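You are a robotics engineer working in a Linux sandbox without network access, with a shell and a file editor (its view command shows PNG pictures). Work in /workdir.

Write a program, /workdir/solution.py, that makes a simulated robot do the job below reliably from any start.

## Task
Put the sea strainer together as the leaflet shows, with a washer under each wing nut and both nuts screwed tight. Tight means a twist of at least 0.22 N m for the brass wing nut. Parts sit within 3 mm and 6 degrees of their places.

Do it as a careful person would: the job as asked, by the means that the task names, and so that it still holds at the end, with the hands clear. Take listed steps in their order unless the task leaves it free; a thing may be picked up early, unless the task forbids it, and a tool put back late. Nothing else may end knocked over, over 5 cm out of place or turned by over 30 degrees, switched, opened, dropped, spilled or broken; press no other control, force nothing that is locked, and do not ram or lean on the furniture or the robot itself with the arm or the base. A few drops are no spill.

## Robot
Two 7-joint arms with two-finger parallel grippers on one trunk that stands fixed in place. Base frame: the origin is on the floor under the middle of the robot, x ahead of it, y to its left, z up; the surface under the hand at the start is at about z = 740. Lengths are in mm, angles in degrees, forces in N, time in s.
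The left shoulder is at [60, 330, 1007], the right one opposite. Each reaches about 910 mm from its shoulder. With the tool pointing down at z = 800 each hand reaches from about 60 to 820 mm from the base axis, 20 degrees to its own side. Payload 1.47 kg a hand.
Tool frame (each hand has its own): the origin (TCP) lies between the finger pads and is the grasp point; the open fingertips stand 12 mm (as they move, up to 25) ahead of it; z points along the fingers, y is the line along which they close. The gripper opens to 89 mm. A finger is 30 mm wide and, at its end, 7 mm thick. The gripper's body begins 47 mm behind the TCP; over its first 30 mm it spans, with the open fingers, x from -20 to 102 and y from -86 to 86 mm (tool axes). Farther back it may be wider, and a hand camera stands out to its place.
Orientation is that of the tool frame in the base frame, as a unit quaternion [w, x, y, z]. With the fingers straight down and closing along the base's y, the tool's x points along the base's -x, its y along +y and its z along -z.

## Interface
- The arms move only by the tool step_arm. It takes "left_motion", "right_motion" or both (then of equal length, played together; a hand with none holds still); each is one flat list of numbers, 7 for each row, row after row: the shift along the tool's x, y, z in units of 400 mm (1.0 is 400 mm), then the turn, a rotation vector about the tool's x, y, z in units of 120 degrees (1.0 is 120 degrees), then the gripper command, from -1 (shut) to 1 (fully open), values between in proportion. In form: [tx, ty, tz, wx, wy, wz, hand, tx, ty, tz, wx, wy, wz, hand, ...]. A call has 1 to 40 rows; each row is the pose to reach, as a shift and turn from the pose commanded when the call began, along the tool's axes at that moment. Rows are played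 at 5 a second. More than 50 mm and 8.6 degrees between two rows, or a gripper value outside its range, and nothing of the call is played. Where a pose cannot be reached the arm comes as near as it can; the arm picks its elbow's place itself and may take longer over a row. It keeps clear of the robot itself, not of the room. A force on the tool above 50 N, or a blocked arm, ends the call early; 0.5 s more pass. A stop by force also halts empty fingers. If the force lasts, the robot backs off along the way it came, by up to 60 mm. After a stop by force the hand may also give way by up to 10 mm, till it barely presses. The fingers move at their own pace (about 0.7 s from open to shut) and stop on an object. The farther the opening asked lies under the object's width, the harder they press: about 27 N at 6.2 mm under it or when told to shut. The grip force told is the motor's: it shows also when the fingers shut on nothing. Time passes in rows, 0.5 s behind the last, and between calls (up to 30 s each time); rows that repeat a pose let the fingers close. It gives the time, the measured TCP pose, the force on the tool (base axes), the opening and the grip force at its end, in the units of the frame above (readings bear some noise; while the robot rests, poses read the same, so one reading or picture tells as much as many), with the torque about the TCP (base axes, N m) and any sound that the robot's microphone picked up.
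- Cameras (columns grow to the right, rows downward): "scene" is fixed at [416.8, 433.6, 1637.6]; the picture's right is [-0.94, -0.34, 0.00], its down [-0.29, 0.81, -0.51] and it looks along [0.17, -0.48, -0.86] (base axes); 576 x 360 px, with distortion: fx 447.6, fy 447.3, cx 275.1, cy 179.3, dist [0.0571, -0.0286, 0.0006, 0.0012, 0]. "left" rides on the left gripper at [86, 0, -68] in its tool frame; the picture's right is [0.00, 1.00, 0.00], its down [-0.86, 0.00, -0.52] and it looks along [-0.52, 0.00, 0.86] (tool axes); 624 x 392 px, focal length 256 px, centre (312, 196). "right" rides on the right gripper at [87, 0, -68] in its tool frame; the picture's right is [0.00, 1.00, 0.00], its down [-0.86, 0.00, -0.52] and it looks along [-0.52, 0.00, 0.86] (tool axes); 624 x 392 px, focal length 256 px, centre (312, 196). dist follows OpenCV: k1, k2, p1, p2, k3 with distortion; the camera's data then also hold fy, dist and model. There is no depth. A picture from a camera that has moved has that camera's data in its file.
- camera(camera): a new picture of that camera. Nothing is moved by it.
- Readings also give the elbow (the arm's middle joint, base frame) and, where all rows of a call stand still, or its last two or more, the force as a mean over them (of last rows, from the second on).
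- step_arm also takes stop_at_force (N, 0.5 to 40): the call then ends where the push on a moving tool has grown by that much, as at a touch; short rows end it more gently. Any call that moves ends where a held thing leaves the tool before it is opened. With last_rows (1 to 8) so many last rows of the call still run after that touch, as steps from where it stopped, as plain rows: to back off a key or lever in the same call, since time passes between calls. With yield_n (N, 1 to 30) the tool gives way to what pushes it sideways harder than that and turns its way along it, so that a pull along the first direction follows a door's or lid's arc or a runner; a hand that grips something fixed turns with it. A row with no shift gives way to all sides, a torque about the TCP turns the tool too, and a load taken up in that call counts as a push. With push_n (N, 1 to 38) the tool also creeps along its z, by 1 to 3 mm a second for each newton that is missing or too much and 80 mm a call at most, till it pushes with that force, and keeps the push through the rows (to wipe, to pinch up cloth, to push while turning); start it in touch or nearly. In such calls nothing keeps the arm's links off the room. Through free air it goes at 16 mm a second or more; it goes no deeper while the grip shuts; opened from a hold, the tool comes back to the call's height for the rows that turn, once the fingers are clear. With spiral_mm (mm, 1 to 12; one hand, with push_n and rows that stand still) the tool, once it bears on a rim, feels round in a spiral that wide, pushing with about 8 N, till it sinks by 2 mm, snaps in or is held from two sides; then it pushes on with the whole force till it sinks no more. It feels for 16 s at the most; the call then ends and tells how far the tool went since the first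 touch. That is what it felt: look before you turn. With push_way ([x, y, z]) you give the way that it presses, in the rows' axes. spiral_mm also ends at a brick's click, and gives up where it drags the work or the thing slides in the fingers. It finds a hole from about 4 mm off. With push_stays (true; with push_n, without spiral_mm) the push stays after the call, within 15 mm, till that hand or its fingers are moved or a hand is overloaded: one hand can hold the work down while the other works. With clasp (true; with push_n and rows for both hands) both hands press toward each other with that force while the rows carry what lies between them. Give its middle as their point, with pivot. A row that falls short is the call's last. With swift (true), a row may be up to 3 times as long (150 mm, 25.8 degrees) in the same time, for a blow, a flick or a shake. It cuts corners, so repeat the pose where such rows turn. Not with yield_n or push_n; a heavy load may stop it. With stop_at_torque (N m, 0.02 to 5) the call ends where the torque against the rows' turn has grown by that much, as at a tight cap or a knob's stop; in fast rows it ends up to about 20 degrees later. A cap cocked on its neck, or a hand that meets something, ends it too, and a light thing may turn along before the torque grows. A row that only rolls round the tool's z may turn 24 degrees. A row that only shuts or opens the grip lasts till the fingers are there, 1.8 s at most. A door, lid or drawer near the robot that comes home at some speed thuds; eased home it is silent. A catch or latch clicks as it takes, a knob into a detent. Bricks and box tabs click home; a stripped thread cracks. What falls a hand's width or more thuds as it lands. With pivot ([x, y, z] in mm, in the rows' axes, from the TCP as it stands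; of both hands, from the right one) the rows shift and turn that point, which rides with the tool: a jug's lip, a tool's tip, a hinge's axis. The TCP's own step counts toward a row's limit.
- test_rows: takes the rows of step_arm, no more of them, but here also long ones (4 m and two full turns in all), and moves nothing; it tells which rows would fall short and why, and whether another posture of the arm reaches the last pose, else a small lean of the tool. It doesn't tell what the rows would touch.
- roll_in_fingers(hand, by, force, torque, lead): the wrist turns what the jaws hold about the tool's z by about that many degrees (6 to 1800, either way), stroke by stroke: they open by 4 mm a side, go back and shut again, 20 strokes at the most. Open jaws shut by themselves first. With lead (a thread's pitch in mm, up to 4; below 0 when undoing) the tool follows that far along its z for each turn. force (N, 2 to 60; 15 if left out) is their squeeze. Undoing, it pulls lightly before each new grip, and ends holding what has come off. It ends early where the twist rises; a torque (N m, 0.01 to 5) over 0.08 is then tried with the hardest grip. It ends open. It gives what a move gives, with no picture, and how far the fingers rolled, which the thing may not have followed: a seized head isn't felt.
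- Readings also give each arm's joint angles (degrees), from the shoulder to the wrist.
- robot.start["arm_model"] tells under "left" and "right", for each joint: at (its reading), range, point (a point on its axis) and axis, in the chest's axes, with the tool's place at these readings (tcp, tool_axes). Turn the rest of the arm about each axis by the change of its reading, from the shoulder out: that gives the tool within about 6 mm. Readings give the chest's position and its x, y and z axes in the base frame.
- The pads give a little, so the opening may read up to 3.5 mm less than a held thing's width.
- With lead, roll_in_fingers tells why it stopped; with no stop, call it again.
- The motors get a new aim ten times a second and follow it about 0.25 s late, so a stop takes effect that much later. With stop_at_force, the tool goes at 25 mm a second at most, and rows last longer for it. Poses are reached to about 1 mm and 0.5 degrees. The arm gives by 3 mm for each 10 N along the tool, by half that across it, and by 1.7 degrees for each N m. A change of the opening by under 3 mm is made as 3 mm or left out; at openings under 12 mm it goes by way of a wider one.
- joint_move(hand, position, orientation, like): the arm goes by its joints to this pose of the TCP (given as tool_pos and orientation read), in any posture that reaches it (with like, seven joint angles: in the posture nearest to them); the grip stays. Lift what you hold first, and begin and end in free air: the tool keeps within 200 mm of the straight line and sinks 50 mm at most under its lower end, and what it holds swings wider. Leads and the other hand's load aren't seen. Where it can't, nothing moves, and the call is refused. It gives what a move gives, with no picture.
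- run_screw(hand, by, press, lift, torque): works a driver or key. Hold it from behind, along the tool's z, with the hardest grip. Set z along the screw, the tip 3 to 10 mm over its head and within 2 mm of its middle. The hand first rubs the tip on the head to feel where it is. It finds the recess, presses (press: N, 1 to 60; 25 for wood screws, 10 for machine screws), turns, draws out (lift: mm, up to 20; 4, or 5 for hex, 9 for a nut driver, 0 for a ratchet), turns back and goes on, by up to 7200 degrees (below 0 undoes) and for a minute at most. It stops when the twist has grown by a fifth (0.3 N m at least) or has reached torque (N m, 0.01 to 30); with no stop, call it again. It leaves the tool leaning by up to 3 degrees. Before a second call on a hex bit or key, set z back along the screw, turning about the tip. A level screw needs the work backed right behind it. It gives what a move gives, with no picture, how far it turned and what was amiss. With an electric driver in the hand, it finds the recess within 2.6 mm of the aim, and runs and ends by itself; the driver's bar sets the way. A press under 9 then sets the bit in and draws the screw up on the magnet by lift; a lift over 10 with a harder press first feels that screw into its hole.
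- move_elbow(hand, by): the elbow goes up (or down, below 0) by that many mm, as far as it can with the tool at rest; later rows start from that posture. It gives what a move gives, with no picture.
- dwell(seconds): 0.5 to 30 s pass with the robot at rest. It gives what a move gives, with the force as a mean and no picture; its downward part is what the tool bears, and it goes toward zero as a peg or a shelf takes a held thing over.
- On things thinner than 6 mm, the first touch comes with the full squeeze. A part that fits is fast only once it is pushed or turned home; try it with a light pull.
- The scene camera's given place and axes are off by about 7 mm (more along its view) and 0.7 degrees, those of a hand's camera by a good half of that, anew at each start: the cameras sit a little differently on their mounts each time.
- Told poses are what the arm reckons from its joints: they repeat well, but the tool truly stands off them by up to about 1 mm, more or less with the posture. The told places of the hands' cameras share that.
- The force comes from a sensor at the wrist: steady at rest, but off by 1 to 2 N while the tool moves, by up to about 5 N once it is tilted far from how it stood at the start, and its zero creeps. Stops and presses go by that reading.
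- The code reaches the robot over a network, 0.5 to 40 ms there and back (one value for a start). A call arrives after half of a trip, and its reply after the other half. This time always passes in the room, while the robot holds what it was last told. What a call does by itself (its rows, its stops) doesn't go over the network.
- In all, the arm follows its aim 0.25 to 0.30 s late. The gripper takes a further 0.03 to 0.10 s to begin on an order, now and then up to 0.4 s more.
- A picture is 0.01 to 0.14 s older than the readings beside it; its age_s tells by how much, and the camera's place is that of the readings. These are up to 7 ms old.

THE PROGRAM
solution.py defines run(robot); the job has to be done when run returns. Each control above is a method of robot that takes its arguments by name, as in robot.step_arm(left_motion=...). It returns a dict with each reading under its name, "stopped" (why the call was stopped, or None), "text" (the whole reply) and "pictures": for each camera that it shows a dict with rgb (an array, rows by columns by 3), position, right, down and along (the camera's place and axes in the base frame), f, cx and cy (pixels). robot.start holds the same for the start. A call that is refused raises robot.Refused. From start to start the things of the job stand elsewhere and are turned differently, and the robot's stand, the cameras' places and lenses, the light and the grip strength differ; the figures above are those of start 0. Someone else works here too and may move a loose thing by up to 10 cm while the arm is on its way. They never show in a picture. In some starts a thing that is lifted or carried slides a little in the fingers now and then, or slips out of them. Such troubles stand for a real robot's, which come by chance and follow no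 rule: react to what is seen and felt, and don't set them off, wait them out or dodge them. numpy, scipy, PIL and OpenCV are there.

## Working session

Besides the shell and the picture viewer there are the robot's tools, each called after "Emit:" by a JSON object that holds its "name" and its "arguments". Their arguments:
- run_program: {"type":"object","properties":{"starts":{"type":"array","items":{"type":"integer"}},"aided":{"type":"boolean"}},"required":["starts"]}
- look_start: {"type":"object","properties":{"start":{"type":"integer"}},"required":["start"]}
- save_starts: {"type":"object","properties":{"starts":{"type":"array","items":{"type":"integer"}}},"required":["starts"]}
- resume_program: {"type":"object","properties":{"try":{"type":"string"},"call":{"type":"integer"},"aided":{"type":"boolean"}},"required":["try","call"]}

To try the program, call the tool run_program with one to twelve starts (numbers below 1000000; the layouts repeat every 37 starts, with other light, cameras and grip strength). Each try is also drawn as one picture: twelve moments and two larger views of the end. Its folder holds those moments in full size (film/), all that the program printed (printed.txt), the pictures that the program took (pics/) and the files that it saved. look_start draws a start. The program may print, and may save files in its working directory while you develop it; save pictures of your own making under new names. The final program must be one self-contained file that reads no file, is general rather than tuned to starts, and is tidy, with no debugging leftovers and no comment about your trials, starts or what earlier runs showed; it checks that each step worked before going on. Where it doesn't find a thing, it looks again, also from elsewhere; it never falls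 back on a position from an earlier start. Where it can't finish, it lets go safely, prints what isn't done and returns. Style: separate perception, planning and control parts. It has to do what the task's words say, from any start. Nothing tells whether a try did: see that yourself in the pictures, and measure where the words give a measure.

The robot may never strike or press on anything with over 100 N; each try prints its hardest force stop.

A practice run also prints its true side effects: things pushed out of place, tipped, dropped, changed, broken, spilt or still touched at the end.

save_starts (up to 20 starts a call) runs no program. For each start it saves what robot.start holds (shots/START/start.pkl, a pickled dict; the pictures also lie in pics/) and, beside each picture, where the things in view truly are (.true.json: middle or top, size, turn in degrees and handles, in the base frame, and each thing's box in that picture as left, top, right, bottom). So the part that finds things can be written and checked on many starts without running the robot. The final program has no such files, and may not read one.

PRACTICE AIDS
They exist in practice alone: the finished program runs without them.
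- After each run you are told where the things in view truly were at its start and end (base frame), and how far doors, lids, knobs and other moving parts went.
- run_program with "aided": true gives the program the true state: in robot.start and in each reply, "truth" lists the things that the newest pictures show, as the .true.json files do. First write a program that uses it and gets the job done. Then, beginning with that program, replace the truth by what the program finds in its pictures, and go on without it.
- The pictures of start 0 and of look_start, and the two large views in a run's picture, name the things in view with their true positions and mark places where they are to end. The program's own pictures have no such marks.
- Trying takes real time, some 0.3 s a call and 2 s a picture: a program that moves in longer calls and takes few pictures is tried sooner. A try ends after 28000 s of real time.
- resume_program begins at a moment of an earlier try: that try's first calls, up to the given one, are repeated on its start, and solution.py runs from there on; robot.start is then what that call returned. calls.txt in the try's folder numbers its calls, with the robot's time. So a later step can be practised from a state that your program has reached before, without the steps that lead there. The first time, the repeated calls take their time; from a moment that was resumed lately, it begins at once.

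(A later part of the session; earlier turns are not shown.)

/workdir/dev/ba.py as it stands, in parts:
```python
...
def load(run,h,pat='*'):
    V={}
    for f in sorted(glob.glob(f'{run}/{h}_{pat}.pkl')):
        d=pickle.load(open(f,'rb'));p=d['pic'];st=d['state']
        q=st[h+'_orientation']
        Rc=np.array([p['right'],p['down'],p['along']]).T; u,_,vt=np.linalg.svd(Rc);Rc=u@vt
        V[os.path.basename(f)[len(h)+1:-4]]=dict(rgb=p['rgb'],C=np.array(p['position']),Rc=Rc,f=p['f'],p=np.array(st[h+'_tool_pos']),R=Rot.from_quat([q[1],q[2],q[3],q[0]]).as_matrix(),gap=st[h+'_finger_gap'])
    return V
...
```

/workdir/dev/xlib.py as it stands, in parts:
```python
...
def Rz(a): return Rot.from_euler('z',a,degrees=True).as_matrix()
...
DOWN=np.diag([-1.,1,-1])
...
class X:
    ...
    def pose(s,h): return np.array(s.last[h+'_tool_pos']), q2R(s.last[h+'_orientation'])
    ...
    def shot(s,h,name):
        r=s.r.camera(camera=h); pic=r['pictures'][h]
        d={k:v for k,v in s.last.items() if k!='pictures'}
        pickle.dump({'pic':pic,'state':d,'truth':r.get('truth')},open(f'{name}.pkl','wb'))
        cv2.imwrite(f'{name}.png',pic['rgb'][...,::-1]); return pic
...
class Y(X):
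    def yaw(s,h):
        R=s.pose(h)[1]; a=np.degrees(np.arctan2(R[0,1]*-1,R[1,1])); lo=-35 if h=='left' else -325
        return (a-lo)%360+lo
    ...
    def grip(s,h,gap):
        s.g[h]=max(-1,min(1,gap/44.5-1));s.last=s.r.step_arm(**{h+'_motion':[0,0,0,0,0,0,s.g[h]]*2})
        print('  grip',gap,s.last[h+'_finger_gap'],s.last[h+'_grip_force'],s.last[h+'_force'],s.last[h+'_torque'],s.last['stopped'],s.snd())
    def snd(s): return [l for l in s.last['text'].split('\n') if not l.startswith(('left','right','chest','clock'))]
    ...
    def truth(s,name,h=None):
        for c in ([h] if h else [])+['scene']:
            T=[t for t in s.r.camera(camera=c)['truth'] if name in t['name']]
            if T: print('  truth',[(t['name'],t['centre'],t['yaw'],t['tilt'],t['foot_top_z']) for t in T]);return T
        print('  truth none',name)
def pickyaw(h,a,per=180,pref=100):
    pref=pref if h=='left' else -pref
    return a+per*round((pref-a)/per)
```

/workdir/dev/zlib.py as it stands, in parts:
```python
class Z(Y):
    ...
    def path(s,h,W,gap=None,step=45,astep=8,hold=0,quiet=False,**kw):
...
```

```bash
cd /workdir; cut -c1-300 runs/010_start3/printed.txt | sed 's/(.brass wing nut., .669.0, -50.0, 749.0., 154.0, 90, .740.0, 758.0.),//'
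```

```text
  truth [('brass wing nut', [429.0, -101.0, 749.0], -169.0, 90, [740.0, 758.0])]
right [428.4 -98.1 800. ] e [ 0.37  1.06 -1.  ] [-0.03  0.32  0.03] F [0.0, -0.1, 0.0] T [0.0, 0.0, 0.01] gap 51.5 0.0 t 215.9 []
right [428.4 -98.1 766.3] e [ 0.17  0.96 -0.8 ] [-0.03  0.32  0.03] F [0.0, 0.1, 0.1] T [-0.02, -0.01, 0.0] gap 51.5 0.1 t 217.8 []
  grip 0 39.3 28.0 [-0.1, 0.1, 0.0] [-0.02, -0.03, 0.0] None []
right [428.4 -98.1 790. ] e [-0.13  0.86 -0.4 ] [-0.03  0.32  0.03] F [0.0, 0.1, -0.3] T [0.0, -0.02, 0.01] gap 39.3 28.2 t 220.5 []
  truth [('brass wing nut', [429.0, -101.0, 773.0], -170.0, 90, [764.0, 782.0])]
right [428.4 -98.1 790. ] e [0.47 0.66 6.5 ] [-0.03  0.32  0.03] F [0.0, 0.0, 0.1] T [0.01, -0.02, 0.0] gap 0.0 17.8 t 221.9 ['stopped in row 4 (right hand): the held thing left the tool; the commanded pose is now the measured one']
  truth [('brass wing nut', [424.0, -95.0, 751.0], 176.0, 0, [740.0, 762.0])]
right [428.4 -98.1 760. ] e [ 0.17  0.76 19.6 ] [-0.03  0.32  0.03] F [-0.2, -0.3, 0.3] T [0.02, -0.02, 0.0] gap 0.0 18.2 t 224.1 ["stopped in row 8 (right hand): the force on the tool changed by as much as was asked; the commanded pose now lies on the row's line, as far along as the tool got"]
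  grip 52 52.5 0.6 [0.2, 0.1, 0.1] [0.01, -0.02, 0.0] None []
right [428.4 -98.1 800. ] e [-0.03 -0.64 -0.5 ] [ 0.18 -0.15  0.03] F [0.1, -0.1, -0.2] T [0.01, 0.01, 0.01] gap 52.5 0.0 t 226.3 []
  truth [('brass wing nut', [423.0, -95.0, 751.0], -168.0, 0, [740.0, 762.0])]
right [422.4 -92.1 800. ] e [-0.18 -0.53  0.  ] [ 0.09 -0.07  0.02] F [0.1, -0.1, 0.1] T [0.02, 0.01, 0.0] gap 52.5 0.0 t 227.1 []
right [422.4 -92.1 766.3] e [ 0.02 -0.33  0.5 ] [ 0.09 -0.07  0.02] F [-0.1, -0.1, 0.0] T [0.02, -0.03, 0.0] gap 52.5 0.1 t 229.0 []
  grip 0 38.7 28.1 [0.0, 0.0, 0.1] [0.0, -0.01, 0.01] None []
right [422.4 -92.1 790. ] e [-0.08 -0.83  0.3 ] [ 0.18 -0.14  0.02] F [-0.2, -0.1, -0.3] T [0.02, -0.04, 0.0] gap 38.7 27.4 t 231.8 []
  truth [('brass wing nut', [423.0, -96.0, 776.0], -168.0, 0, [764.0, 787.0])]
right [422.4 -92.1 790. ] e [ 0.92 -0.03 -0.3 ] [ 0.18 -0.14  0.02] F [0.1, 0.0, -0.4] T [0.01, 0.0, 0.01] gap 38.7 28.0 t 233.2 []
  truth [('brass wing nut', [423.0, -95.0, 775.0], -168.0, 0, [764.0, 786.0])]
right [422.4 -92.1 760. ] e [0.42 0.27 5.5 ] [ 0.18 -0.14  0.02] F [-0.5, -0.3, 0.6] T [-0.01, -0.04, 0.0] gap 38.7 27.4 t 235.8 ["stopped in row 10 (right hand): the force on the tool changed by as much as was asked; the commanded pose now lies on the row's line, as far along as the tool got"]
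  grip 52 51.5 0.0 [0.0, 0.0, 0.0] [0.0, -0.02, 0.01] None []
right [422.4 -92.1 800. ] e [-0.98 -1.03 -0.1 ] [-0.31 -0.2   0.02] F [0.1, 0.2, -0.1] T [-0.02, 0.0, 0.01] gap 51.5 0.2 t 237.7 []
  truth [('brass wing nut', [423.0, -95.0, 751.0], -168.0, 0, [740.0, 762.0])]
right [422.4 -92.1 800. ] e [ 0.12 -0.53  0.3 ] [-0.32 -0.03 -0.07] F [-0.1, 0.0, 0.0] T [0.0, -0.02, 0.01] gap 51.5 0.1 t 238.4 []
right [422.4 -92.1 766.3] e [-0.38 -1.23 -0.2 ] [-0.32 -0.03 -0.07] F [-0.1, 0.0, 0.0] T [0.0, -0.03, 0.0] gap 51.5 0.1 t 240.3 []
  grip 0 38.7 28.5 [0.0, 0.1, 0.1] [-0.03, -0.01, 0.0] None []
right [422.4 -92.1 790. ] e [-0.48 -0.83 -0.1 ] [-0.32 -0.03  0.02] F [0.1, -0.1, -0.3] T [0.01, 0.0, 0.0] gap 38.7 27.5 t 243.2 []
  truth [('brass wing nut', [422.0, -95.0, 775.0], -168.0, 0, [763.0, 786.0])]
right [422.4 -92.1 790. ] e [ 0.12 -0.13  0.  ] [-0.32 -0.03  0.02] F [0.0, 0.0, -0.3] T [0.0, -0.01, 0.0] gap 38.7 27.4 t 244.6 []
  truth [('brass wing nut', [423.0, -94.0, 775.0], -168.0, 0, [763.0, 786.0])]
right [422.4 -92.1 760. ] e [-0.38 -0.23  6.3 ] [-0.32 -0.03 -0.07] F [-0.1, -0.3, 0.4] T [0.01, 0.0, 0.0] gap 38.7 27.6 t 247.2 ["stopped in row 10 (right hand): the force on the tool changed by as much as was asked; the commanded pose now lies on the row's line, as far along as the tool got"]
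  grip 52 51.5 0.0 [-0.1, -0.1, 0.1] [0.01, -0.01, 0.01] None []
right [422.4 -92.1 800. ] e [ 0.12 -0.33 -0.1 ] [0.16 0.02 0.02] F [-0.2, 0.0, 0.0] T [0.0, -0.04, 0.0] gap 51.5 0.0 t 249.1 []
  truth [('brass wing nut', [422.0, -94.0, 751.0], -168.0, 0, [740.0, 762.0])]
right [421.4 -91.1 800. ] e [-0.28  0.07 -0.3 ] [0.14 0.18 0.02] F [0.1, 0.0, -0.1] T [0.01, 0.0, 0.01] gap 51.5 0.1 t 249.8 []
right [421.4 -91.1 766.3] e [ 0.02 -0.43  0.  ] [ 0.14  0.18 -0.07] F [0.1, -0.1, 0.1] T [0.01, 0.01, 0.01] gap 51.5 0.1 t 251.7 []
  grip 0 38.7 28.0 [0.1, -0.1, 0.1] [0.01, 0.01, 0.01] None []
right [421.4 -91.1 790. ] e [-0.08 -0.63 -0.2 ] [ 0.14  0.18 -0.07] F [0.1, 0.0, -0.4] T [0.0, 0.0, 0.0] gap 38.7 27.3 t 254.5 []
  truth [('brass wing nut', [421.0, -94.0, 775.0], -168.0, 1, [763.0, 786.0])]
right [421.4 -91.1 790. ] e [ 0.02 -0.63  0.3 ] [ 0.16  0.02 -0.07] F [0.1, -0.4, -0.3] T [0.05, -0.02, 0.01] gap 38.7 28.1 t 255.9 []
  truth [('brass wing nut', [422.0, -94.0, 775.0], -168.0, 1, [764.0, 786.0])]
right [421.4 -91.1 850. ] e [-0.38 -0.73 -0.9 ] [ 0.07  0.09 -0.07] F [0.0, 0.1, -0.6] T [-0.01, 0.01, 0.0] gap 38.7 27.7 t 256.9 []
right [ 480. -250.  850.] e [ 0.4 -0.8 -0.2] [ 0.12 -0.1   0.1 ] F [-0.2, 0.0, -0.3] T [-0.01, -0.04, 0.0] gap 38.7 27.6 t 260.0 []
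[[ 0.49240388  0.17364818  0.85286853]
 [ 0.08682409 -0.98480775  0.15038373]
 [ 0.8660254   0.         -0.5       ]]
right [ 480. -250.  850.] e [-0.1  0.   0.6] [ 0.22 -0.11  0.19] F [-0.2, 0.0, -0.7] T [-0.01, -0.08, -0.04] gap 38.7 27.6 t 263.2 []
  truth [ ('brass wing nut', [492.0, -248.0, 841.0], 101.0, 60, [828.0, 855.0])]
[-7.0, 23.5, 19.0, 167.8, 4.2, -70.5, -7.5] [223.0, -333.0, 1255.9]
right [ 480. -250.  790.] e [ 0.4 -0.4 -0.1] [ 0.22 -0.11  0.19] F [-0.5, -0.3, -0.4] T [0.02, -0.1, 0.0] gap 3.1 2.9 t 264.6 ['stopped in row 2 (right hand): the held thing left the tool; the commanded pose is now the measured one']
right [ 480. -250.  755.] e [ 0.3 -0.2 33.7] [ 0.22 -0.11  0.19] F [-0.5, -0.3, -0.4] T [0.01, -0.1, 0.0] gap 0.0 22.6 t 265.1 ['stopped in row 1 (right hand): the held thing left the tool; the commanded pose is now the measured one']
  truth [ ('brass wing nut', [467.0, -261.0, 749.0], 165.0, 90, [734.0, 763.0])]
[-4.7, 42.8, 15.3, 160.7, 2.0, -82.4, -10.9] [297.1, -336.0, 1187.9]
  grip 52 52.0 0.0 [-0.5, -0.2, -0.4] [0.01, -0.1, 0.0] None []
  truth [ ('brass wing nut', [467.0, -261.0, 749.0], 165.0, 90, [734.0, 763.0])]
right [ 480.3 -250.2  848.7] e [-0.8 -0.6 -0.1] [ 0.22 -0.11  0.19] F [-0.5, -0.4, -0.4] T [0.02, -0.1, 0.01] gap 52.0 0.1 t 267.5 []
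  truth [ ('brass wing nut', [467.0, -261.0, 749.0], 165.0, 90, [734.0, 763.0])]
```

```bash
cd /workdir; python - <<'EOF'
import json,glob,numpy as np
for s in range(37):
    T={}
    for f in glob.glob(f'shots/{s}/pics/*.true.json'):
        for t in json.load(open(f))['things']:
            T[(t['name'],tuple(t['centre']))]=t
    print(s,' | '.join(f"{t['name'].split()[-1]} {t['centre'][0]:.0f},{t['centre'][1]:.0f}"+(f" y{t['yaw']:.0f} z{t['foot_top_z'][0]:.0f}" if 'nut' in t['name'] else '') for k,t in sorted(T.items())))
EOF
```

```text
0 nut 609,-131 y-23 z740 | nut 731,-95 y-9 z740 | lid 654,86 | seal 678,221 | yoke 750,-266 | washer 635,-248 | washer 635,-192 | basket 493,207
1 nut 525,95 y-99 z740 | nut 561,35 y163 z740 | lid 724,-174 | seal 667,-300 | yoke 624,211 | washer 715,198 | washer 717,143 | basket 584,-43 | leaflet 392,-10
2 nut 397,-246 y-59 z740 | nut 434,42 y84 z740 | lid 377,-78 | seal 561,277 | yoke 663,-212 | washer 585,-248 | washer 585,-192 | basket 607,138
3 nut 429,-101 y-169 z740 | nut 669,-50 y154 z740 | lid 359,149 | seal 511,219 | yoke 657,-225 | washer 585,-198 | washer 585,-142 | basket 410,8
4 nut 577,-62 y129 z740 | nut 605,-294 y140 z740 | lid 722,57 | seal 620,217 | yoke 831,-308 | washer 685,-298 | washer 685,-242 | basket 589,-146
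5 nut 491,-35 y-13 z740 | nut 910,-233 y-106 z740 | lid 495,238 | seal 688,132 | yoke 718,-246 | washer 635,-248 | washer 635,-192 | basket 734,-101
6 nut 448,30 y175 z740 | nut 541,-276 y140 z740 | lid 409,139 | seal 602,210 | yoke 682,-113 | washer 585,-198 | washer 585,-142 | basket 444,-158
7 nut 496,-149 y44 z740 | nut 529,-314 y129 z740 | lid 499,168 | seal 590,312 | yoke 715,-203 | washer 585,-198 | washer 585,-142 | basket 414,-11
8 nut 438,-169 y110 z740 | nut 489,-293 y103 z740 | lid 716,-70 | seal 620,151 | yoke 705,-235 | washer 584,-241 | washer 585,-298 | basket 729,70
9 nut 485,131 y110 z740 | nut 839,-278 y148 z740 | lid 732,99 | seal 547,289 | yoke 716,-307 | washer 635,-247 | washer 635,-192 | basket 611,143
10 nut 480,87 y-125 z740 | nut 721,-53 y-113 z740 | lid 665,136 | seal 509,310 | yoke 653,-245 | washer 585,-198 | washer 585,-142 | basket 474,201
11 nut 447,-76 y96 z740 | nut 495,-12 y-76 z740 | lid 730,113 | seal 603,131 | yoke 752,-187 | washer 629,-248 | washer 634,-194 | basket 456,151
12 nut 497,15 y145 z740 | nut 524,-212 y141 z740 | lid 636,276 | seal 496,364 | yoke 675,-109 | washer 585,-98 | washer 585,-42 | basket 454,191
13 nut 389,-177 y-75 z740 | nut 705,45 y-7 z740 | lid 649,204 | seal 535,384 | yoke 686,-80 | washer 576,-148 | washer 581,-94 | basket 410,194
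14 nut 457,-179 y107 z740 | nut 674,53 y-158 z740 | lid 632,139 | seal 639,279 | yoke 685,-230 | washer 585,-248 | washer 585,-192 | basket 518,90
15 nut 557,-38 y-158 z740 | nut 732,-47 y-164 z740 | lid 466,153 | seal 621,365 | yoke 700,-190 | washer 585,-148 | washer 585,-92 | basket 465,290
16 nut 474,-287 y66 z740 | nut 521,-359 y-45 z740 | lid 476,59 | seal 501,264 | yoke 667,-310 | washer 585,-248 | washer 585,-192 | basket 447,-176
17 nut 386,-17 y-41 z740 | nut 672,27 y176 z740 | lid 644,132 | seal 596,346 | yoke 705,-105 | washer 585,-198 | washer 589,-141 | basket 436,-117
18 nut 469,-181 y-124 z740 | nut 687,7 y49 z740 | lid 707,-115 | seal 754,178 | yoke 718,-335 | washer 585,-298 | washer 585,-242 | basket 470,-9
19 nut 421,81 y-79 z740 | nut 548,-275 y-95 z740 | lid 708,122 | seal 568,329 | yoke 717,-203 | washer 585,-198 | washer 585,-142 | basket 527,167
20 nut 523,-177 y-95 z740 | nut 547,-33 y95 z740 | lid 680,144 | seal 567,308 | yoke 717,-242 | washer 631,-144 | washer 642,-200 | basket 492,44
21 nut 527,-202 y-171 z740 | nut 645,-183 y-6 z740 | lid 522,-30 | seal 630,160 | yoke 757,-259 | washer 685,-298 | washer 685,-242 | basket 768,85
22 nut 512,-159 y-161 z740 | nut 564,-230 y83 z740 | lid 454,5 | seal 652,234 | yoke 717,-192 | washer 635,-148 | washer 637,-93 | basket 775,56
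23 nut 394,-37 y-24 z740 | nut 443,38 y161 z740 | lid 753,112 | seal 711,294 | yoke 744,-162 | washer 635,-148 | washer 635,-92 | basket 599,204
24 nut 494,-244 y33 z740 | nut 565,-340 y-46 z740 | lid 698,47 | seal 683,184 | yoke 785,-311 | washer 635,-242 | washer 636,-296 | basket 564,148
25 nut 525,-14 y-74 z740 | nut 546,-131 y19 z740 | lid 463,155 | seal 757,371 | yoke 730,-56 | washer 627,-42 | washer 638,-98 | basket 680,226
26 nut 386,-229 y16 z740 | nut 519,-267 y42 z740 | lid 664,107 | seal 717,257 | yoke 699,-139 | washer 585,-198 | washer 585,-142 | basket 413,145
27 nut 411,26 y-70 z740 | nut 565,23 y-9 z740 | lid 732,10 | seal 572,171 | yoke 726,-278 | washer 585,-298 | washer 585,-242 | basket 418,217
28 nut 481,-149 y-159 z740 | nut 513,-288 y56 z740 | lid 665,114 | seal 529,254 | yoke 692,-178 | washer 585,-198 | washer 585,-142 | basket 695,-10
29 nut 439,-198 y59 z740 | nut 485,-40 y33 z740 | lid 486,217 | seal 784,262 | yoke 715,-245 | washer 629,-195 | washer 640,-248 | basket 495,49
30 nut 449,-78 y-56 z740 | nut 512,-169 y-110 z740 | lid 705,155 | seal 515,418 | yoke 701,-129 | washer 585,-98 | washer 585,-42 | basket 453,113
31 nut 542,25 y-33 z740 | nut 696,-74 y-146 z740 | lid 677,34 | seal 499,246 | yoke 684,-249 | washer 585,-298 | washer 585,-242 | basket 503,-215
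32 nut 470,-268 y170 z740 | nut 492,-135 y-48 z740 | lid 647,149 | seal 571,344 | yoke 690,-190 | washer 583,-143 | washer 585,-198 | basket 366,84
33 nut 481,-145 y-7 z740 | nut 541,-226 y-66 z740 | lid 420,103 | seal 542,423 | yoke 675,-55 | washer 585,-98 | washer 585,-42 | basket 537,270
34 nut 422,-41 y-137 z740 | nut 749,52 y38 z740 | lid 543,284 | seal 664,451 | yoke 744,-80 | washer 635,-98 | washer 635,-42 | basket 553,29
35 nut 379,64 y-19 z740 | nut 475,-245 y90 z740 | lid 726,82 | seal 538,229 | yoke 714,-150 | washer 585,-148 | washer 594,-90 | basket 481,104
36 nut 409,2 y-11 z740 | nut 659,169 y-23 z740 | lid 426,157 | seal 663,296 | yoke 727,-118 | washer 585,-98 | washer 585,-42 | basket 648,24
```

```bash
cd /workdir; cat > dev/e7.py <<'EOF'
def run(robot):
    x=Z(robot);h='right';V=lambda *a:np.array(a,float)
    x.path('left',[(V(300,400,1050),Rz(60)@DOWN)],quiet=True)
    T=x.truth('nut',h);t=min(T,key=lambda t:np.hypot(t['centre'][0]-450,t['centre'][1]+260));c=V(*t['centre'])
    drops=0;ok=0
    for k in range(6):
        T=[t for t in robot.camera(camera=h)['truth']+robot.camera(camera='scene')['truth'] if 'nut' in t['name']]
        t=min(T,key=lambda t:np.linalg.norm(t['centre']-c));c=V(*t['centre']);yaw=t['yaw']
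        u=V(np.sin(np.radians(yaw)),-np.cos(np.radians(yaw)),0)*(t['tilt']>45)
        ty=pickyaw(h,yaw+90,180,100);R=Rz(ty)@DOWN
        g=c*[1,1,0]+u*3
        x.path(h,[(g+[0,0,860],R),(g+[0,0,800],R)],gap=56,quiet=True)
        T=[t for t in robot.camera(camera=h)['truth'] if 'nut' in t['name']];t=min(T,key=lambda t:np.linalg.norm(t['centre']-c))
        if np.linalg.norm(t['centre']-c)>3: print('moved');continue
        x.path(h,[(g+[0,0,742+24.3],R)],step=10,stop_at_force=4,quiet=True);x.grip(h,0);x.path(h,[(g+[0,0,780],R)],step=8,quiet=True)
        for j in range(6):
            x.path(h,[(g+[0,0,870],R),(g+[0,0,780],R)],quiet=True)
            print(k,j,t['tilt'],x.last[h+'_finger_gap'],x.last['stopped'],[(t['centre'],t['tilt'],t['foot_top_z']) for t in robot.camera(camera=h)['truth'] if 'nut' in t['name'] and np.linalg.norm(t['centre']-c)<50])
            if x.last[h+'_finger_gap']<30: drops+=1;break
            ok+=1
        else: x.path(h,[(g+[0,0,760],R)],step=3,stop_at_force=3,quiet=True);x.grip(h,52)
        x.path(h,[(g+[0,0,830],R)],quiet=True)
    print('drops',drops,'ok',ok)
EOF
cat dev/xlib.py dev/zlib.py dev/e7.py > solution.py
```

```text
(no output)
```

Emit:
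{"name": "run_program", "arguments": {"starts": [2,26,32], "aided": true}}

```text
start 2: the program ran to its end; ended at 90 s after 104 calls; force stops 0; side effects: none; picture: runs/011_start2/film.png
truly, at the start (base frame, mm): strainer basket middle [607.0, 138.0, 783.0], turned -16.0 degrees; lid seal middle [561.0, 277.0, 747.0], turned -85.0 degrees; clear lid middle [377.0, -78.0, 758.0], turned -158.0 degrees; lid yoke middle [663.0, -212.0, 749.0], turned -91.0 degrees; steel washer middle [585.0, -192.0, 749.0], turned -90.0 degrees; steel washer middle [585.0, -248.0, 749.0], turned -90.0 degrees; brass wing nut middle [434.0, 42.0, 749.0], turned 84.0 degrees; brass wing nut middle [397.0, -246.0, 749.0], turned -59.0 degrees
truly, at the end (base frame, mm): strainer basket middle [607.0, 138.0, 783.0], turned -16.0 degrees; lid seal middle [561.0, 277.0, 747.0], turned -85.0 degrees; clear lid middle [377.0, -78.0, 758.0], turned -158.0 degrees; lid yoke middle [663.0, -212.0, 749.0], turned -91.0 degrees; steel washer middle [585.0, -192.0, 749.0], turned -90.0 degrees; steel washer middle [585.0, -248.0, 749.0], turned -90.0 degrees; brass wing nut middle [434.0, 42.0, 749.0], turned 84.0 degrees; brass wing nut middle [472.0, -234.0, 748.0], turned -103.0 degrees
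  truth [('brass wing nut', [434.0, 42.0, 749.0], 84.0, 90, [740.0, 758.0]), ('brass wing nut', [397.0, -246.0, 749.0], -59.0, 90, [740.0, 758.0])]
  grip 0 39.3 27.4 [0.2, 0.2, 0.2] [-0.03, 0.04, 0.0] None []
0 0 90 39.3 None [([398.0, -246.0, 764.0], 90, [754.0, 773.0])]
0 1 90 39.3 None [([398.0, -246.0, 763.0], 90, [753.0, 772.0])]
0 2 90 39.3 None [([398.0, -246.0, 763.0], 90, [753.0, 772.0])]
0 3 90 39.3 None [([397.0, -246.0, 763.0], 90, [753.0, 772.0])]
0 4 90 39.3 None [([398.0, -246.0, 764.0], 90, [754.0, 773.0])]
0 5 90 39.3 None [([397.0, -246.0, 763.0], 90, [754.0, 772.0])]
  grip 52 51.7 0.1 [0.5, 0.1, 0.1] [-0.01, 0.07, 0.0] None []
  grip 0 38.8 28.0 [0.2, 0.2, 0.0] [-0.02, 0.04, 0.01] None []
1 0 90 38.8 None [([396.0, -243.0, 763.0], 90, [749.0, 777.0])]
1 1 90 38.8 None [([396.0, -243.0, 763.0], 90, [748.0, 777.0])]
1 2 90 38.8 None [([396.0, -243.0, 763.0], 90, [748.0, 777.0])]
1 3 90 38.8 None [([396.0, -243.0, 763.0], 90, [749.0, 778.0])]
1 4 90 38.8 None [([397.0, -243.0, 763.0], 90, [749.0, 778.0])]
1 5 90 38.8 None [([396.0, -243.0, 762.0], 90, [748.0, 777.0])]
  grip 52 52.0 0.0 [0.3, -0.1, -0.2] [0.01, 0.05, 0.01] None []
  grip 0 16.8 28.0 [0.5, 0.2, -0.1] [0.0, 0.1, 0.01] None []
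2 0 90 16.8 None [([400.0, -241.0, 771.0], 67, [747.0, 795.0])]
moved
  grip 0 39.3 28.1 [0.4, -0.1, 0.2] [0.05, 0.05, 0.01] None []
4 0 121 39.3 None [([471.0, -235.0, 762.0], 120, [748.0, 776.0])]
4 1 121 39.3 None [([471.0, -235.0, 762.0], 120, [749.0, 776.0])]
4 2 121 39.3 None [([471.0, -235.0, 762.0], 120, [748.0, 776.0])]
4 3 121 39.3 None [([471.0, -235.0, 762.0], 120, [748.0, 776.0])]
4 4 121 39.3 None [([471.0, -234.0, 762.0], 120, [748.0, 775.0])]
4 5 121 39.3 None [([472.0, -235.0, 762.0], 120, [748.0, 776.0])]
  grip 52 51.7 0.0 [0.1, -0.3, -0.2] [0.06, 0.02, 0.01] None []
  grip 0 39.3 27.8 [0.0, -0.3, 0.4] [0.06, 0.01, 0.01] None []
5 0 121 39.3 None [([472.0, -234.0, 762.0], 120, [748.0, 776.0])]
5 1 121 39.3 None [([472.0, -235.0, 762.0], 120, [748.0, 775.0])]
5 2 121 39.3 None [([472.0, -235.0, 761.0], 120, [748.0, 775.0])]
5 3 121 39.3 None [([472.0, -234.0, 762.0], 120, [748.0, 776.0])]
5 4 121 39.3 None [([472.0, -234.0, 762.0], 120, [748.0, 776.0])]
5 5 121 39.3 None [([472.0, -234.0, 762.0], 120, [749.0, 776.0])]
  grip 52 52.0 0.1 [0.4, -0.3, 0.3] [0.06, 0.06, 0.01] None []
drops 1 ok 24

start 26: the program ran to its end; ended at 88 s after 104 calls; force stops 0; side effects: strainer nut is still touched; picture: runs/011_start26/film.png
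truly, at the start (base frame, mm): strainer basket middle [413.0, 145.0, 783.0], turned 37.0 degrees; lid seal middle [717.0, 257.0, 742.0], turned -56.0 degrees; clear lid middle [664.0, 107.0, 758.0], turned -19.0 degrees; lid yoke middle [699.0, -139.0, 748.0], turned -66.0 degrees; steel washer middle [585.0, -142.0, 749.0], turned -90.0 degrees; steel washer middle [585.0, -198.0, 749.0], turned -90.0 degrees; brass wing nut middle [519.0, -267.0, 749.0], turned 42.0 degrees; brass wing nut middle [386.0, -229.0, 749.0], turned 16.0 degrees
truly, at the end (base frame, mm): strainer basket middle [413.0, 145.0, 783.0], turned 37.0 degrees; lid seal middle [717.0, 257.0, 742.0], turned -56.0 degrees; clear lid middle [664.0, 107.0, 758.0], turned -19.0 degrees; lid yoke middle [699.0, -139.0, 748.0], turned -66.0 degrees; steel washer middle [585.0, -142.0, 749.0], turned -90.0 degrees; steel washer middle [585.0, -198.0, 749.0], turned -90.0 degrees; brass wing nut middle [485.0, -228.0, 816.0], turned 67.0 degrees; brass wing nut middle [386.0, -229.0, 749.0], turned 16.0 degrees; strainer leaflet middle [893.0, -94.0, 873.0], turned -92.0 degrees
0, 0.0] None []
0 0 90 39.1 None [([519.0, -267.0, 763.0], 90, [754.0, 772.0])]
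0 1 90 39.1 None [([519.0, -267.0, 763.0], 90, [754.0, 772.0])]
0 2 90 39.1 None [([518.0, -267.0, 762.0], 90, [753.0, 772.0])]
0 3 90 0.0 stopped in row 4 (right hand): the held thing left the tool; the commanded pose is now the measured one [([496.0, -238.0, 754.0], 44, [732.0, 775.0])]
  grip 0 39.1 28.2 [0.1, 0.2, 0.1] [-0.03, 0.01, 0.0] None []
1 0 121 39.1 None [([501.0, -222.0, 762.0], 120, [749.0, 776.0])]
1 1 121 39.1 None [([501.0, -223.0, 762.0], 120, [748.0, 776.0])]
1 2 121 39.1 None [([501.0, -222.0, 762.0], 120, [748.0, 776.0])]
1 3 121 39.1 None [([501.0, -222.0, 762.0], 120, [748.0, 776.0])]
1 4 121 39.1 None [([501.0, -222.0, 762.0], 120, [749.0, 776.0])]
1 5 121 39.1 None [([501.0, -222.0, 763.0], 120, [749.0, 776.0])]
  grip 52 51.5 0.1 [0.0, 0.3, 0.3] [-0.05, 0.01, 0.0] None []
  grip 0 39.1 28.1 [0.2, 0.5, 0.1] [-0.06, 0.02, 0.01] None []
2 0 121 39.1 None [([501.0, -221.0, 762.0], 120, [748.0, 776.0])]
2 1 121 39.1 None [([501.0, -221.0, 762.0], 120, [748.0, 776.0])]
2 2 121 39.1 None [([501.0, -222.0, 762.0], 120, [749.0, 776.0])]
2 3 121 39.1 None [([501.0, -222.0, 762.0], 120, [748.0, 776.0])]
2 4 121 39.1 None [([501.0, -222.0, 763.0], 120, [749.0, 776.0])]
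2 5 121 39.1 None [([501.0, -221.0, 762.0], 120, [749.0, 776.0])]
  grip 52 52.1 0.0 [0.2, 0.5, 0.3] [-0.08, 0.03, 0.0] None []
  grip 0 39.1 27.8 [0.1, 0.2, 0.3] [-0.07, 0.0, 0.0] None []
3 0 121 39.1 None [([501.0, -222.0, 763.0], 120, [749.0, 776.0])]
3 1 121 39.1 None [([501.0, -221.0, 762.0], 120, [748.0, 776.0])]
3 2 121 39.1 None [([501.0, -221.0, 762.0], 120, [748.0, 776.0])]
3 3 121 39.1 None [([501.0, -221.0, 762.0], 119, [748.0, 776.0])]
3 4 121 39.1 None [([501.0, -222.0, 762.0], 119, [749.0, 776.0])]
3 5 121 39.1 None [([501.0, -221.0, 762.0], 119, [748.0, 776.0])]
  grip 52 52.1 0.0 [0.2, 0.5, 0.2] [-0.08, 0.03, 0.0] None []
  grip 0 39.1 27.8 [-0.1, 0.3, 0.3] [-0.05, -0.02, 0.0] None []
4 0 121 0.0 stopped in row 4 (right hand): the held thing left the tool; the commanded pose is now the measured one [([476.0, -250.0, 749.0], 90, [734.0, 763.0])]
  grip 0 4.7 26.3 [-0.5, 0.4, 0.8] [-0.02, 0.01, 0.01] stopped in row 2 (right hand): the held thing left the tool; the commanded pose is now the measured one ['stopped in row 2 (right hand): the held thing left the tool; the commanded pose is now the measured one']
5 0 90 4.7 None [([484.0, -228.0, 767.0], 9, [752.0, 781.0])]
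drops 3 ok 21

start 32: the program ran to its end; ended at 64 s after 74 calls; force stops 0; side effects: none; picture: runs/011_start32/film.png
truly, at the start (base frame, mm): strainer basket middle [366.0, 84.0, 783.0], turned 15.0 degrees; lid seal middle [571.0, 344.0, 747.0], turned -107.0 degrees; clear lid middle [647.0, 149.0, 758.0], turned -46.0 degrees; lid yoke middle [690.0, -190.0, 750.0], turned -67.0 degrees; steel washer middle [583.0, -143.0, 749.0], turned -94.0 degrees; steel washer middle [585.0, -198.0, 749.0], turned -90.0 degrees; brass wing nut middle [492.0, -135.0, 749.0], turned -48.0 degrees; brass wing nut middle [470.0, -268.0, 749.0], turned 170.0 degrees
truly, at the end (base frame, mm): strainer basket middle [366.0, 84.0, 783.0], turned 15.0 degrees; lid seal middle [571.0, 344.0, 747.0], turned -107.0 degrees; clear lid middle [647.0, 149.0, 758.0], turned -46.0 degrees; lid yoke middle [690.0, -190.0, 750.0], turned -67.0 degrees; steel washer middle [583.0, -143.0, 749.0], turned -94.0 degrees; steel washer middle [585.0, -198.0, 749.0], turned -90.0 degrees; brass wing nut middle [492.0, -135.0, 749.0], turned -48.0 degrees; brass wing nut middle [386.0, -358.0, 748.0], turned -8.0 degrees
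  truth [('brass wing nut', [492.0, -135.0, 749.0], -48.0, 90, [740.0, 758.0]), ('brass wing nut', [470.0, -268.0, 749.0], 170.0, 90, [740.0, 758.0])]
  grip 0 39.1 27.9 [-0.1, 0.0, 0.0] [0.01, -0.01, 0.0] None []
0 0 90 39.1 None [([470.0, -268.0, 763.0], 90, [754.0, 772.0])]
0 1 90 39.1 None [([470.0, -268.0, 763.0], 90, [754.0, 772.0])]
0 2 90 39.1 None [([470.0, -268.0, 763.0], 88, [753.0, 773.0])]
0 3 90 39.1 None [([470.0, -268.0, 762.0], 88, [753.0, 772.0])]
0 4 90 39.1 None [([470.0, -268.0, 763.0], 88, [753.0, 772.0])]
0 5 90 39.1 None [([470.0, -268.0, 763.0], 87, [753.0, 772.0])]
  grip 52 51.5 0.0 [0.3, -0.1, 0.2] [0.01, 0.06, 0.0] None []
  grip 0 16.8 27.8 [0.4, -0.2, 5.1] [-0.02, 0.0, 0.0] None []
1 0 90 16.8 None [([472.0, -271.0, 769.0], 76, [745.0, 792.0])]
moved
  grip 0 16.8 27.9 [0.0, -0.3, 4.3] [-0.01, -0.03, 0.0] None []
3 0 90 16.8 None [([451.0, -358.0, 769.0], 75, [746.0, 793.0])]
moved
  grip 0 39.1 27.6 [0.1, 0.2, 0.1] [-0.02, 0.02, 0.0] None []
5 0 121 39.1 None [([387.0, -357.0, 762.0], 119, [748.0, 776.0])]
5 1 121 39.1 None [([386.0, -357.0, 762.0], 119, [748.0, 776.0])]
5 2 121 39.1 None [([386.0, -357.0, 762.0], 119, [748.0, 776.0])]
5 3 121 39.1 None [([386.0, -357.0, 762.0], 119, [748.0, 776.0])]
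5 4 121 39.1 None [([386.0, -357.0, 762.0], 119, [748.0, 775.0])]
5 5 121 39.1 None [([386.0, -357.0, 761.0], 119, [747.0, 775.0])]
  grip 52 51.5 0.1 [0.1, 0.1, 0.4] [-0.02, 0.02, 0.01] None []
drops 2 ok 12
```

```bash
cd /workdir; for d in runs/011* runs/012* runs/013*; do echo $d; cut -c1-200 $d/printed.txt | grep -v "grip 52"; done
```

```text
runs/011_start2
  truth [('brass wing nut', [434.0, 42.0, 749.0], 84.0, 90, [740.0, 758.0]), ('brass wing nut', [397.0, -246.0, 749.0], -59.0, 90, [740.0, 758.0])]
  grip 0 39.3 27.4 [0.2, 0.2, 0.2] [-0.03, 0.04, 0.0] None []
0 0 90 39.3 None [([398.0, -246.0, 764.0], 90, [754.0, 773.0])]
0 1 90 39.3 None [([398.0, -246.0, 763.0], 90, [753.0, 772.0])]
0 2 90 39.3 None [([398.0, -246.0, 763.0], 90, [753.0, 772.0])]
0 3 90 39.3 None [([397.0, -246.0, 763.0], 90, [753.0, 772.0])]
0 4 90 39.3 None [([398.0, -246.0, 764.0], 90, [754.0, 773.0])]
0 5 90 39.3 None [([397.0, -246.0, 763.0], 90, [754.0, 772.0])]
  grip 0 38.8 28.0 [0.2, 0.2, 0.0] [-0.02, 0.04, 0.01] None []
1 0 90 38.8 None [([396.0, -243.0, 763.0], 90, [749.0, 777.0])]
1 1 90 38.8 None [([396.0, -243.0, 763.0], 90, [748.0, 777.0])]
1 2 90 38.8 None [([396.0, -243.0, 763.0], 90, [748.0, 777.0])]
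1 3 90 38.8 None [([396.0, -243.0, 763.0], 90, [749.0, 778.0])]
1 4 90 38.8 None [([397.0, -243.0, 763.0], 90, [749.0, 778.0])]
1 5 90 38.8 None [([396.0, -243.0, 762.0], 90, [748.0, 777.0])]
  grip 0 16.8 28.0 [0.5, 0.2, -0.1] [0.0, 0.1, 0.01] None []
2 0 90 16.8 None [([400.0, -241.0, 771.0], 67, [747.0, 795.0])]
moved
  grip 0 39.3 28.1 [0.4, -0.1, 0.2] [0.05, 0.05, 0.01] None []
4 0 121 39.3 None [([471.0, -235.0, 762.0], 120, [748.0, 776.0])]
4 1 121 39.3 None [([471.0, -235.0, 762.0], 120, [749.0, 776.0])]
4 2 121 39.3 None [([471.0, -235.0, 762.0], 120, [748.0, 776.0])]
4 3 121 39.3 None [([471.0, -235.0, 762.0], 120, [748.0, 776.0])]
4 4 121 39.3 None [([471.0, -234.0, 762.0], 120, [748.0, 775.0])]
4 5 121 39.3 None [([472.0, -235.0, 762.0], 120, [748.0, 776.0])]
  grip 0 39.3 27.8 [0.0, -0.3, 0.4] [0.06, 0.01, 0.01] None []
5 0 121 39.3 None [([472.0, -234.0, 762.0], 120, [748.0, 776.0])]
5 1 121 39.3 None [([472.0, -235.0, 762.0], 120, [748.0, 775.0])]
5 2 121 39.3 None [([472.0, -235.0, 761.0], 120, [748.0, 775.0])]
5 3 121 39.3 None [([472.0, -234.0, 762.0], 120, [748.0, 776.0])]
5 4 121 39.3 None [([472.0, -234.0, 762.0], 120, [748.0, 776.0])]
5 5 121 39.3 None [([472.0, -234.0, 762.0], 120, [749.0, 776.0])]
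drops 1 ok 24
runs/011_start26
  truth [('brass wing nut', [519.0, -267.0, 749.0], 42.0, 90, [740.0, 758.0]), ('brass wing nut', [386.0, -229.0, 749.0], 16.0, 90, [740.0, 758.0])]
  grip 0 39.1 27.8 [0.0, 0.2, 0.3] [-0.04, 0.0, 0.0] None []
0 0 90 39.1 None [([519.0, -267.0, 763.0], 90, [754.0, 772.0])]
0 1 90 39.1 None [([519.0, -267.0, 763.0], 90, [754.0, 772.0])]
0 2 90 39.1 None [([518.0, -267.0, 762.0], 90, [753.0, 772.0])]
0 3 90 0.0 stopped in row 4 (right hand): the held thing left the tool; the commanded pose is now the measured one [([496.0, -238.0, 754.0], 44, [732.0, 775.0])]
  grip 0 39.1 28.2 [0.1, 0.2, 0.1] [-0.03, 0.01, 0.0] None []
1 0 121 39.1 None [([501.0, -222.0, 762.0], 120, [749.0, 776.0])]
1 1 121 39.1 None [([501.0, -223.0, 762.0], 120, [748.0, 776.0])]
1 2 121 39.1 None [([501.0, -222.0, 762.0], 120, [748.0, 776.0])]
1 3 121 39.1 None [([501.0, -222.0, 762.0], 120, [748.0, 776.0])]
1 4 121 39.1 None [([501.0, -222.0, 762.0], 120, [749.0, 776.0])]
1 5 121 39.1 None [([501.0, -222.0, 763.0], 120, [749.0, 776.0])]
  grip 0 39.1 28.1 [0.2, 0.5, 0.1] [-0.06, 0.02, 0.01] None []
2 0 121 39.1 None [([501.0, -221.0, 762.0], 120, [748.0, 776.0])]
2 1 121 39.1 None [([501.0, -221.0, 762.0], 120, [748.0, 776.0])]
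2 2 121 39.1 None [([501.0, -222.0, 762.0], 120, [749.0, 776.0])]
2 3 121 39.1 None [([501.0, -222.0, 762.0], 120, [748.0, 776.0])]
2 4 121 39.1 None [([501.0, -222.0, 763.0], 120, [749.0, 776.0])]
2 5 121 39.1 None [([501.0, -221.0, 762.0], 120, [749.0, 776.0])]
  grip 0 39.1 27.8 [0.1, 0.2, 0.3] [-0.07, 0.0, 0.0] None []
3 0 121 39.1 None [([501.0, -222.0, 763.0], 120, [749.0, 776.0])]
3 1 121 39.1 None [([501.0, -221.0, 762.0], 120, [748.0, 776.0])]
3 2 121 39.1 None [([501.0, -221.0, 762.0], 120, [748.0, 776.0])]
3 3 121 39.1 None [([501.0, -221.0, 762.0], 119, [748.0, 776.0])]
3 4 121 39.1 None [([501.0, -222.0, 762.0], 119, [749.0, 776.0])]
3 5 121 39.1 None [([501.0, -221.0, 762.0], 119, [748.0, 776.0])]
  grip 0 39.1 27.8 [-0.1, 0.3, 0.3] [-0.05, -0.02, 0.0] None []
4 0 121 0.0 stopped in row 4 (right hand): the held thing left the tool; the commanded pose is now the measured one [([476.0, -250.0, 749.0], 90, [734.0, 763.0])]
  grip 0 4.7 26.3 [-0.5, 0.4, 0.8] [-0.02, 0.01, 0.01] stopped in row 2 (right hand): the held thing left the tool; the commanded pose is now the measured one ['stopped in row 2 (right hand): the held
5 0 90 4.7 None [([484.0, -228.0, 767.0], 9, [752.0, 781.0])]
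drops 3 ok 21
runs/011_start32
  truth [('brass wing nut', [492.0, -135.0, 749.0], -48.0, 90, [740.0, 758.0]), ('brass wing nut', [470.0, -268.0, 749.0], 170.0, 90, [740.0, 758.0])]
  grip 0 39.1 27.9 [-0.1, 0.0, 0.0] [0.01, -0.01, 0.0] None []
0 0 90 39.1 None [([470.0, -268.0, 763.0], 90, [754.0, 772.0])]
0 1 90 39.1 None [([470.0, -268.0, 763.0], 90, [754.0, 772.0])]
0 2 90 39.1 None [([470.0, -268.0, 763.0], 88, [753.0, 773.0])]
0 3 90 39.1 None [([470.0, -268.0, 762.0], 88, [753.0, 772.0])]
0 4 90 39.1 None [([470.0, -268.0, 763.0], 88, [753.0, 772.0])]
0 5 90 39.1 None [([470.0, -268.0, 763.0], 87, [753.0, 772.0])]
  grip 0 16.8 27.8 [0.4, -0.2, 5.1] [-0.02, 0.0, 0.0] None []
1 0 90 16.8 None [([472.0, -271.0, 769.0], 76, [745.0, 792.0])]
moved
  grip 0 16.8 27.9 [0.0, -0.3, 4.3] [-0.01, -0.03, 0.0] None []
3 0 90 16.8 None [([451.0, -358.0, 769.0], 75, [746.0, 793.0])]
moved
  grip 0 39.1 27.6 [0.1, 0.2, 0.1] [-0.02, 0.02, 0.0] None []
5 0 121 39.1 None [([387.0, -357.0, 762.0], 119, [748.0, 776.0])]
5 1 121 39.1 None [([386.0, -357.0, 762.0], 119, [748.0, 776.0])]
5 2 121 39.1 None [([386.0, -357.0, 762.0], 119, [748.0, 776.0])]
5 3 121 39.1 None [([386.0, -357.0, 762.0], 119, [748.0, 776.0])]
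5 4 121 39.1 None [([386.0, -357.0, 762.0], 119, [748.0, 775.0])]
5 5 121 39.1 None [([386.0, -357.0, 761.0], 119, [747.0, 775.0])]
drops 2 ok 12
runs/012*
runs/013*cut: 'runs/012*/printed.txt': No such file or directory
cut: 'runs/013*/printed.txt': No such file or directory
```

```bash
cd /workdir; awk '$2>249 && $2<255' runs/010_start3/calls.txt; head -3 runs/010_start3/calls.txt
cat > dev/e8.py <<'EOF'
def run(robot):
    x=Z(robot);h='right';B=np.array([570.2,10.1,0]);V=lambda *a:np.array(a,float)
    x.g[h]=52/44.5-1
    T=x.truth('nut',h);t=min(T,key=lambda t:t['centre'][0]);c=V(*t['centre'])*[1,1,0];yaw=t['yaw']
    ty=pickyaw(h,yaw+90,180,100);R=Rz(ty)@DOWN
    x.path(h,[(c+[0,0,800],R)],gap=52);x.shot(h,'up_above');x.path(h,[(c+[0,0,744+24.3],R)],step=10,stop_at_force=4);x.grip(h,0)
    s=B+[0,-68,0];R2=Rz(-60)@DOWN
    x.path(h,[(c+[0,0,895],R)],step=15);x.shot(h,'up_held');x.truth('nut',h);x.path(h,[(s+[0,0,895],R2)],step=15);x.shot(h,'up_over');x.truth('nut',h)
    x.path(h,[(s+[0,0,870],R2)],step=1,stop_at_force=3);x.truth('nut',h);x.shot(h,'up_touch')
    def turn(a,n,**kw):
        x.last=robot.step_arm(right_motion=[float(v) for k in range(1,n+1) for v in [0,0,0,0,0,a*k/n/120,x.g[h]]],**kw)
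        print('turn',a,x.last[h+'_tool_pos'],round(x.yaw(h),1),x.last[h+'_force'],x.last[h+'_torque'],x.last[h+'_finger_gap'],x.snd());x.cmd[h]=x.pose(h)
    for k in range(8):
        for j in range(2): turn(90,8,push_n=4,stop_at_torque=.15);x.truth('nut',h)
        x.shot(h,f'turn{k}')
        x.grip(h,50);x.truth('nut',h)
        turn(-180,9);x.grip(h,0)
EOF
cat dev/xlib.py dev/zlib.py dev/e8.py > solution.py
```

```text
228 249.1 s step_arm
229 249.1 s camera
230 249.8 s step_arm
231 251.7 s step_arm
232 253.3 s step_arm
233 253.3 s camera
234 254.5 s step_arm
235 254.5 s camera
236 254.5 s camera
1 2.2 s step_arm
2 5.3 s step_arm
3 5.4 s camera
```

Emit:
{"name": "resume_program", "arguments": {"try": "010_start3", "call": 228, "aided": true}}

```text
start 3: the program ran to its end; ended at 317 s after 86 calls; force stops 0; side effects: none; picture: runs/012_start3/film.png
truly, at the start (base frame, mm): strainer basket middle [410.0, 8.0, 783.0], turned 131.0 degrees; lid seal middle [511.0, 219.0, 742.0], turned -53.0 degrees; clear lid middle [359.0, 149.0, 758.0], turned 171.0 degrees; lid yoke middle [657.0, -225.0, 752.0], turned -97.0 degrees; steel washer middle [585.0, -142.0, 749.0], turned -90.0 degrees; steel washer middle [585.0, -198.0, 749.0], turned -90.0 degrees; brass wing nut middle [669.0, -50.0, 749.0], turned 154.0 degrees; brass wing nut middle [429.0, -101.0, 749.0], turned -169.0 degrees
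truly, at the end (base frame, mm): lid seal middle [569.0, 10.0, 822.0], turned -52.0 degrees; clear lid middle [570.0, 10.0, 835.0], turned 166.0 degrees; lid yoke middle [570.0, 10.0, 835.0], turned -91.0 degrees; steel washer middle [570.0, -59.0, 840.0], turned 0.0 degrees; brass wing nut middle [669.0, -50.0, 749.0], turned 154.0 degrees; brass wing nut middle [481.0, -52.0, 749.0], turned 2.0 degrees; strainer leaflet middle [876.0, -6.0, 873.0], turned -94.0 degrees
8.0]), ('brass wing nut', [481.0, -52.0, 749.0], 2.0, 90, [734.0, 763.0])]
  grip 50 49.9 0.0 [0.1, 0.0, 0.1] [-0.01, 0.01, 0.01] None []
  truth [('brass wing nut', [669.0, -50.0, 749.0], 154.0, 90, [740.0, 758.0]), ('brass wing nut', [481.0, -52.0, 749.0], 2.0, 90, [734.0, 763.0])]
turn -180 [570.2, -56.3, 866.7] -296.2 [0.0, 0.0, -0.1] [0.0, -0.01, 0.02] 49.9 []
  grip 0 7.5 27.9 [-1.3, 1.5, 0.0] [0.02, 0.05, -0.01] None []
turn 90 [570.9, -57.3, 866.4] -317.5 [-0.1, 1.1, 0.5] [-0.03, 0.07, -0.07] 7.5 ['stopped in row 3 (right hand): the torque grew by the amount asked; the commanded pose is now the measured one']
  truth [('brass wing nut', [669.0, -50.0, 749.0], 154.0, 90, [740.0, 758.0]), ('brass wing nut', [481.0, -52.0, 749.0], 2.0, 90, [734.0, 763.0])]
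turn 90 [571.1, -57.1, 866.4] -320.2 [0.0, 0.2, 0.3] [0.08, 0.0, -0.02] 7.5 ['stopped in row 2 (right hand): the torque grew by the amount asked; the commanded pose is now the measured one']
  truth [('brass wing nut', [669.0, -50.0, 749.0], 154.0, 90, [740.0, 758.0]), ('brass wing nut', [481.0, -52.0, 749.0], 2.0, 90, [734.0, 763.0])]
  grip 50 49.7 0.1 [0.2, 0.1, 0.2] [-0.02, 0.02, 0.01] None []
  truth [('brass wing nut', [669.0, -50.0, 749.0], 154.0, 90, [740.0, 758.0]), ('brass wing nut', [481.0, -52.0, 749.0], 2.0, 90, [734.0, 763.0])]
turn -180 [571.0, -57.4, 866.8] -296.7 [0.4, 0.0, -0.2] [-0.01, 0.05, 0.01] 49.7 []
  grip 0 7.5 28.2 [-2.2, 0.7, 0.0] [-0.01, 0.01, 0.0] None []
turn 90 [571.2, -56.9, 866.5] -317.3 [0.5, 2.2, 0.3] [-0.13, 0.06, -0.06] 7.3 ['stopped in row 3 (right hand): the torque grew by the amount asked; the commanded pose is now the measured one']
  truth [('brass wing nut', [669.0, -50.0, 749.0], 154.0, 90, [740.0, 758.0]), ('brass wing nut', [481.0, -52.0, 749.0], 2.0, 90, [734.0, 763.0])]
turn 90 [571.4, -56.8, 866.6] -320.4 [0.0, 0.6, -0.2] [0.14, 0.0, -0.06] 7.5 ['stopped in row 2 (right hand): the torque grew by the amount asked; the commanded pose is now the measured one']
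  truth [('brass wing nut', [669.0, -50.0, 749.0], 154.0, 90, [740.0, 758.0]), ('brass wing nut', [481.0, -52.0, 749.0], 2.0, 90, [734.0, 763.0])]
  grip 50 49.7 0.0 [0.2, -0.1, 0.0] [0.0, 0.02, 0.01] None []
  truth [('brass wing nut', [669.0, -50.0, 749.0], 154.0, 90, [740.0, 758.0]), ('brass wing nut', [481.0, -52.0, 749.0], 2.0, 90, [734.0, 763.0])]
turn -180 [571.2, -56.2, 866.8] -296.7 [0.1, 0.0, 0.0] [-0.01, 0.01, 0.01] 49.7 []
  grip 0 7.5 28.1 [-0.5, 2.4, -0.1] [0.03, 0.04, 0.02] None []
```

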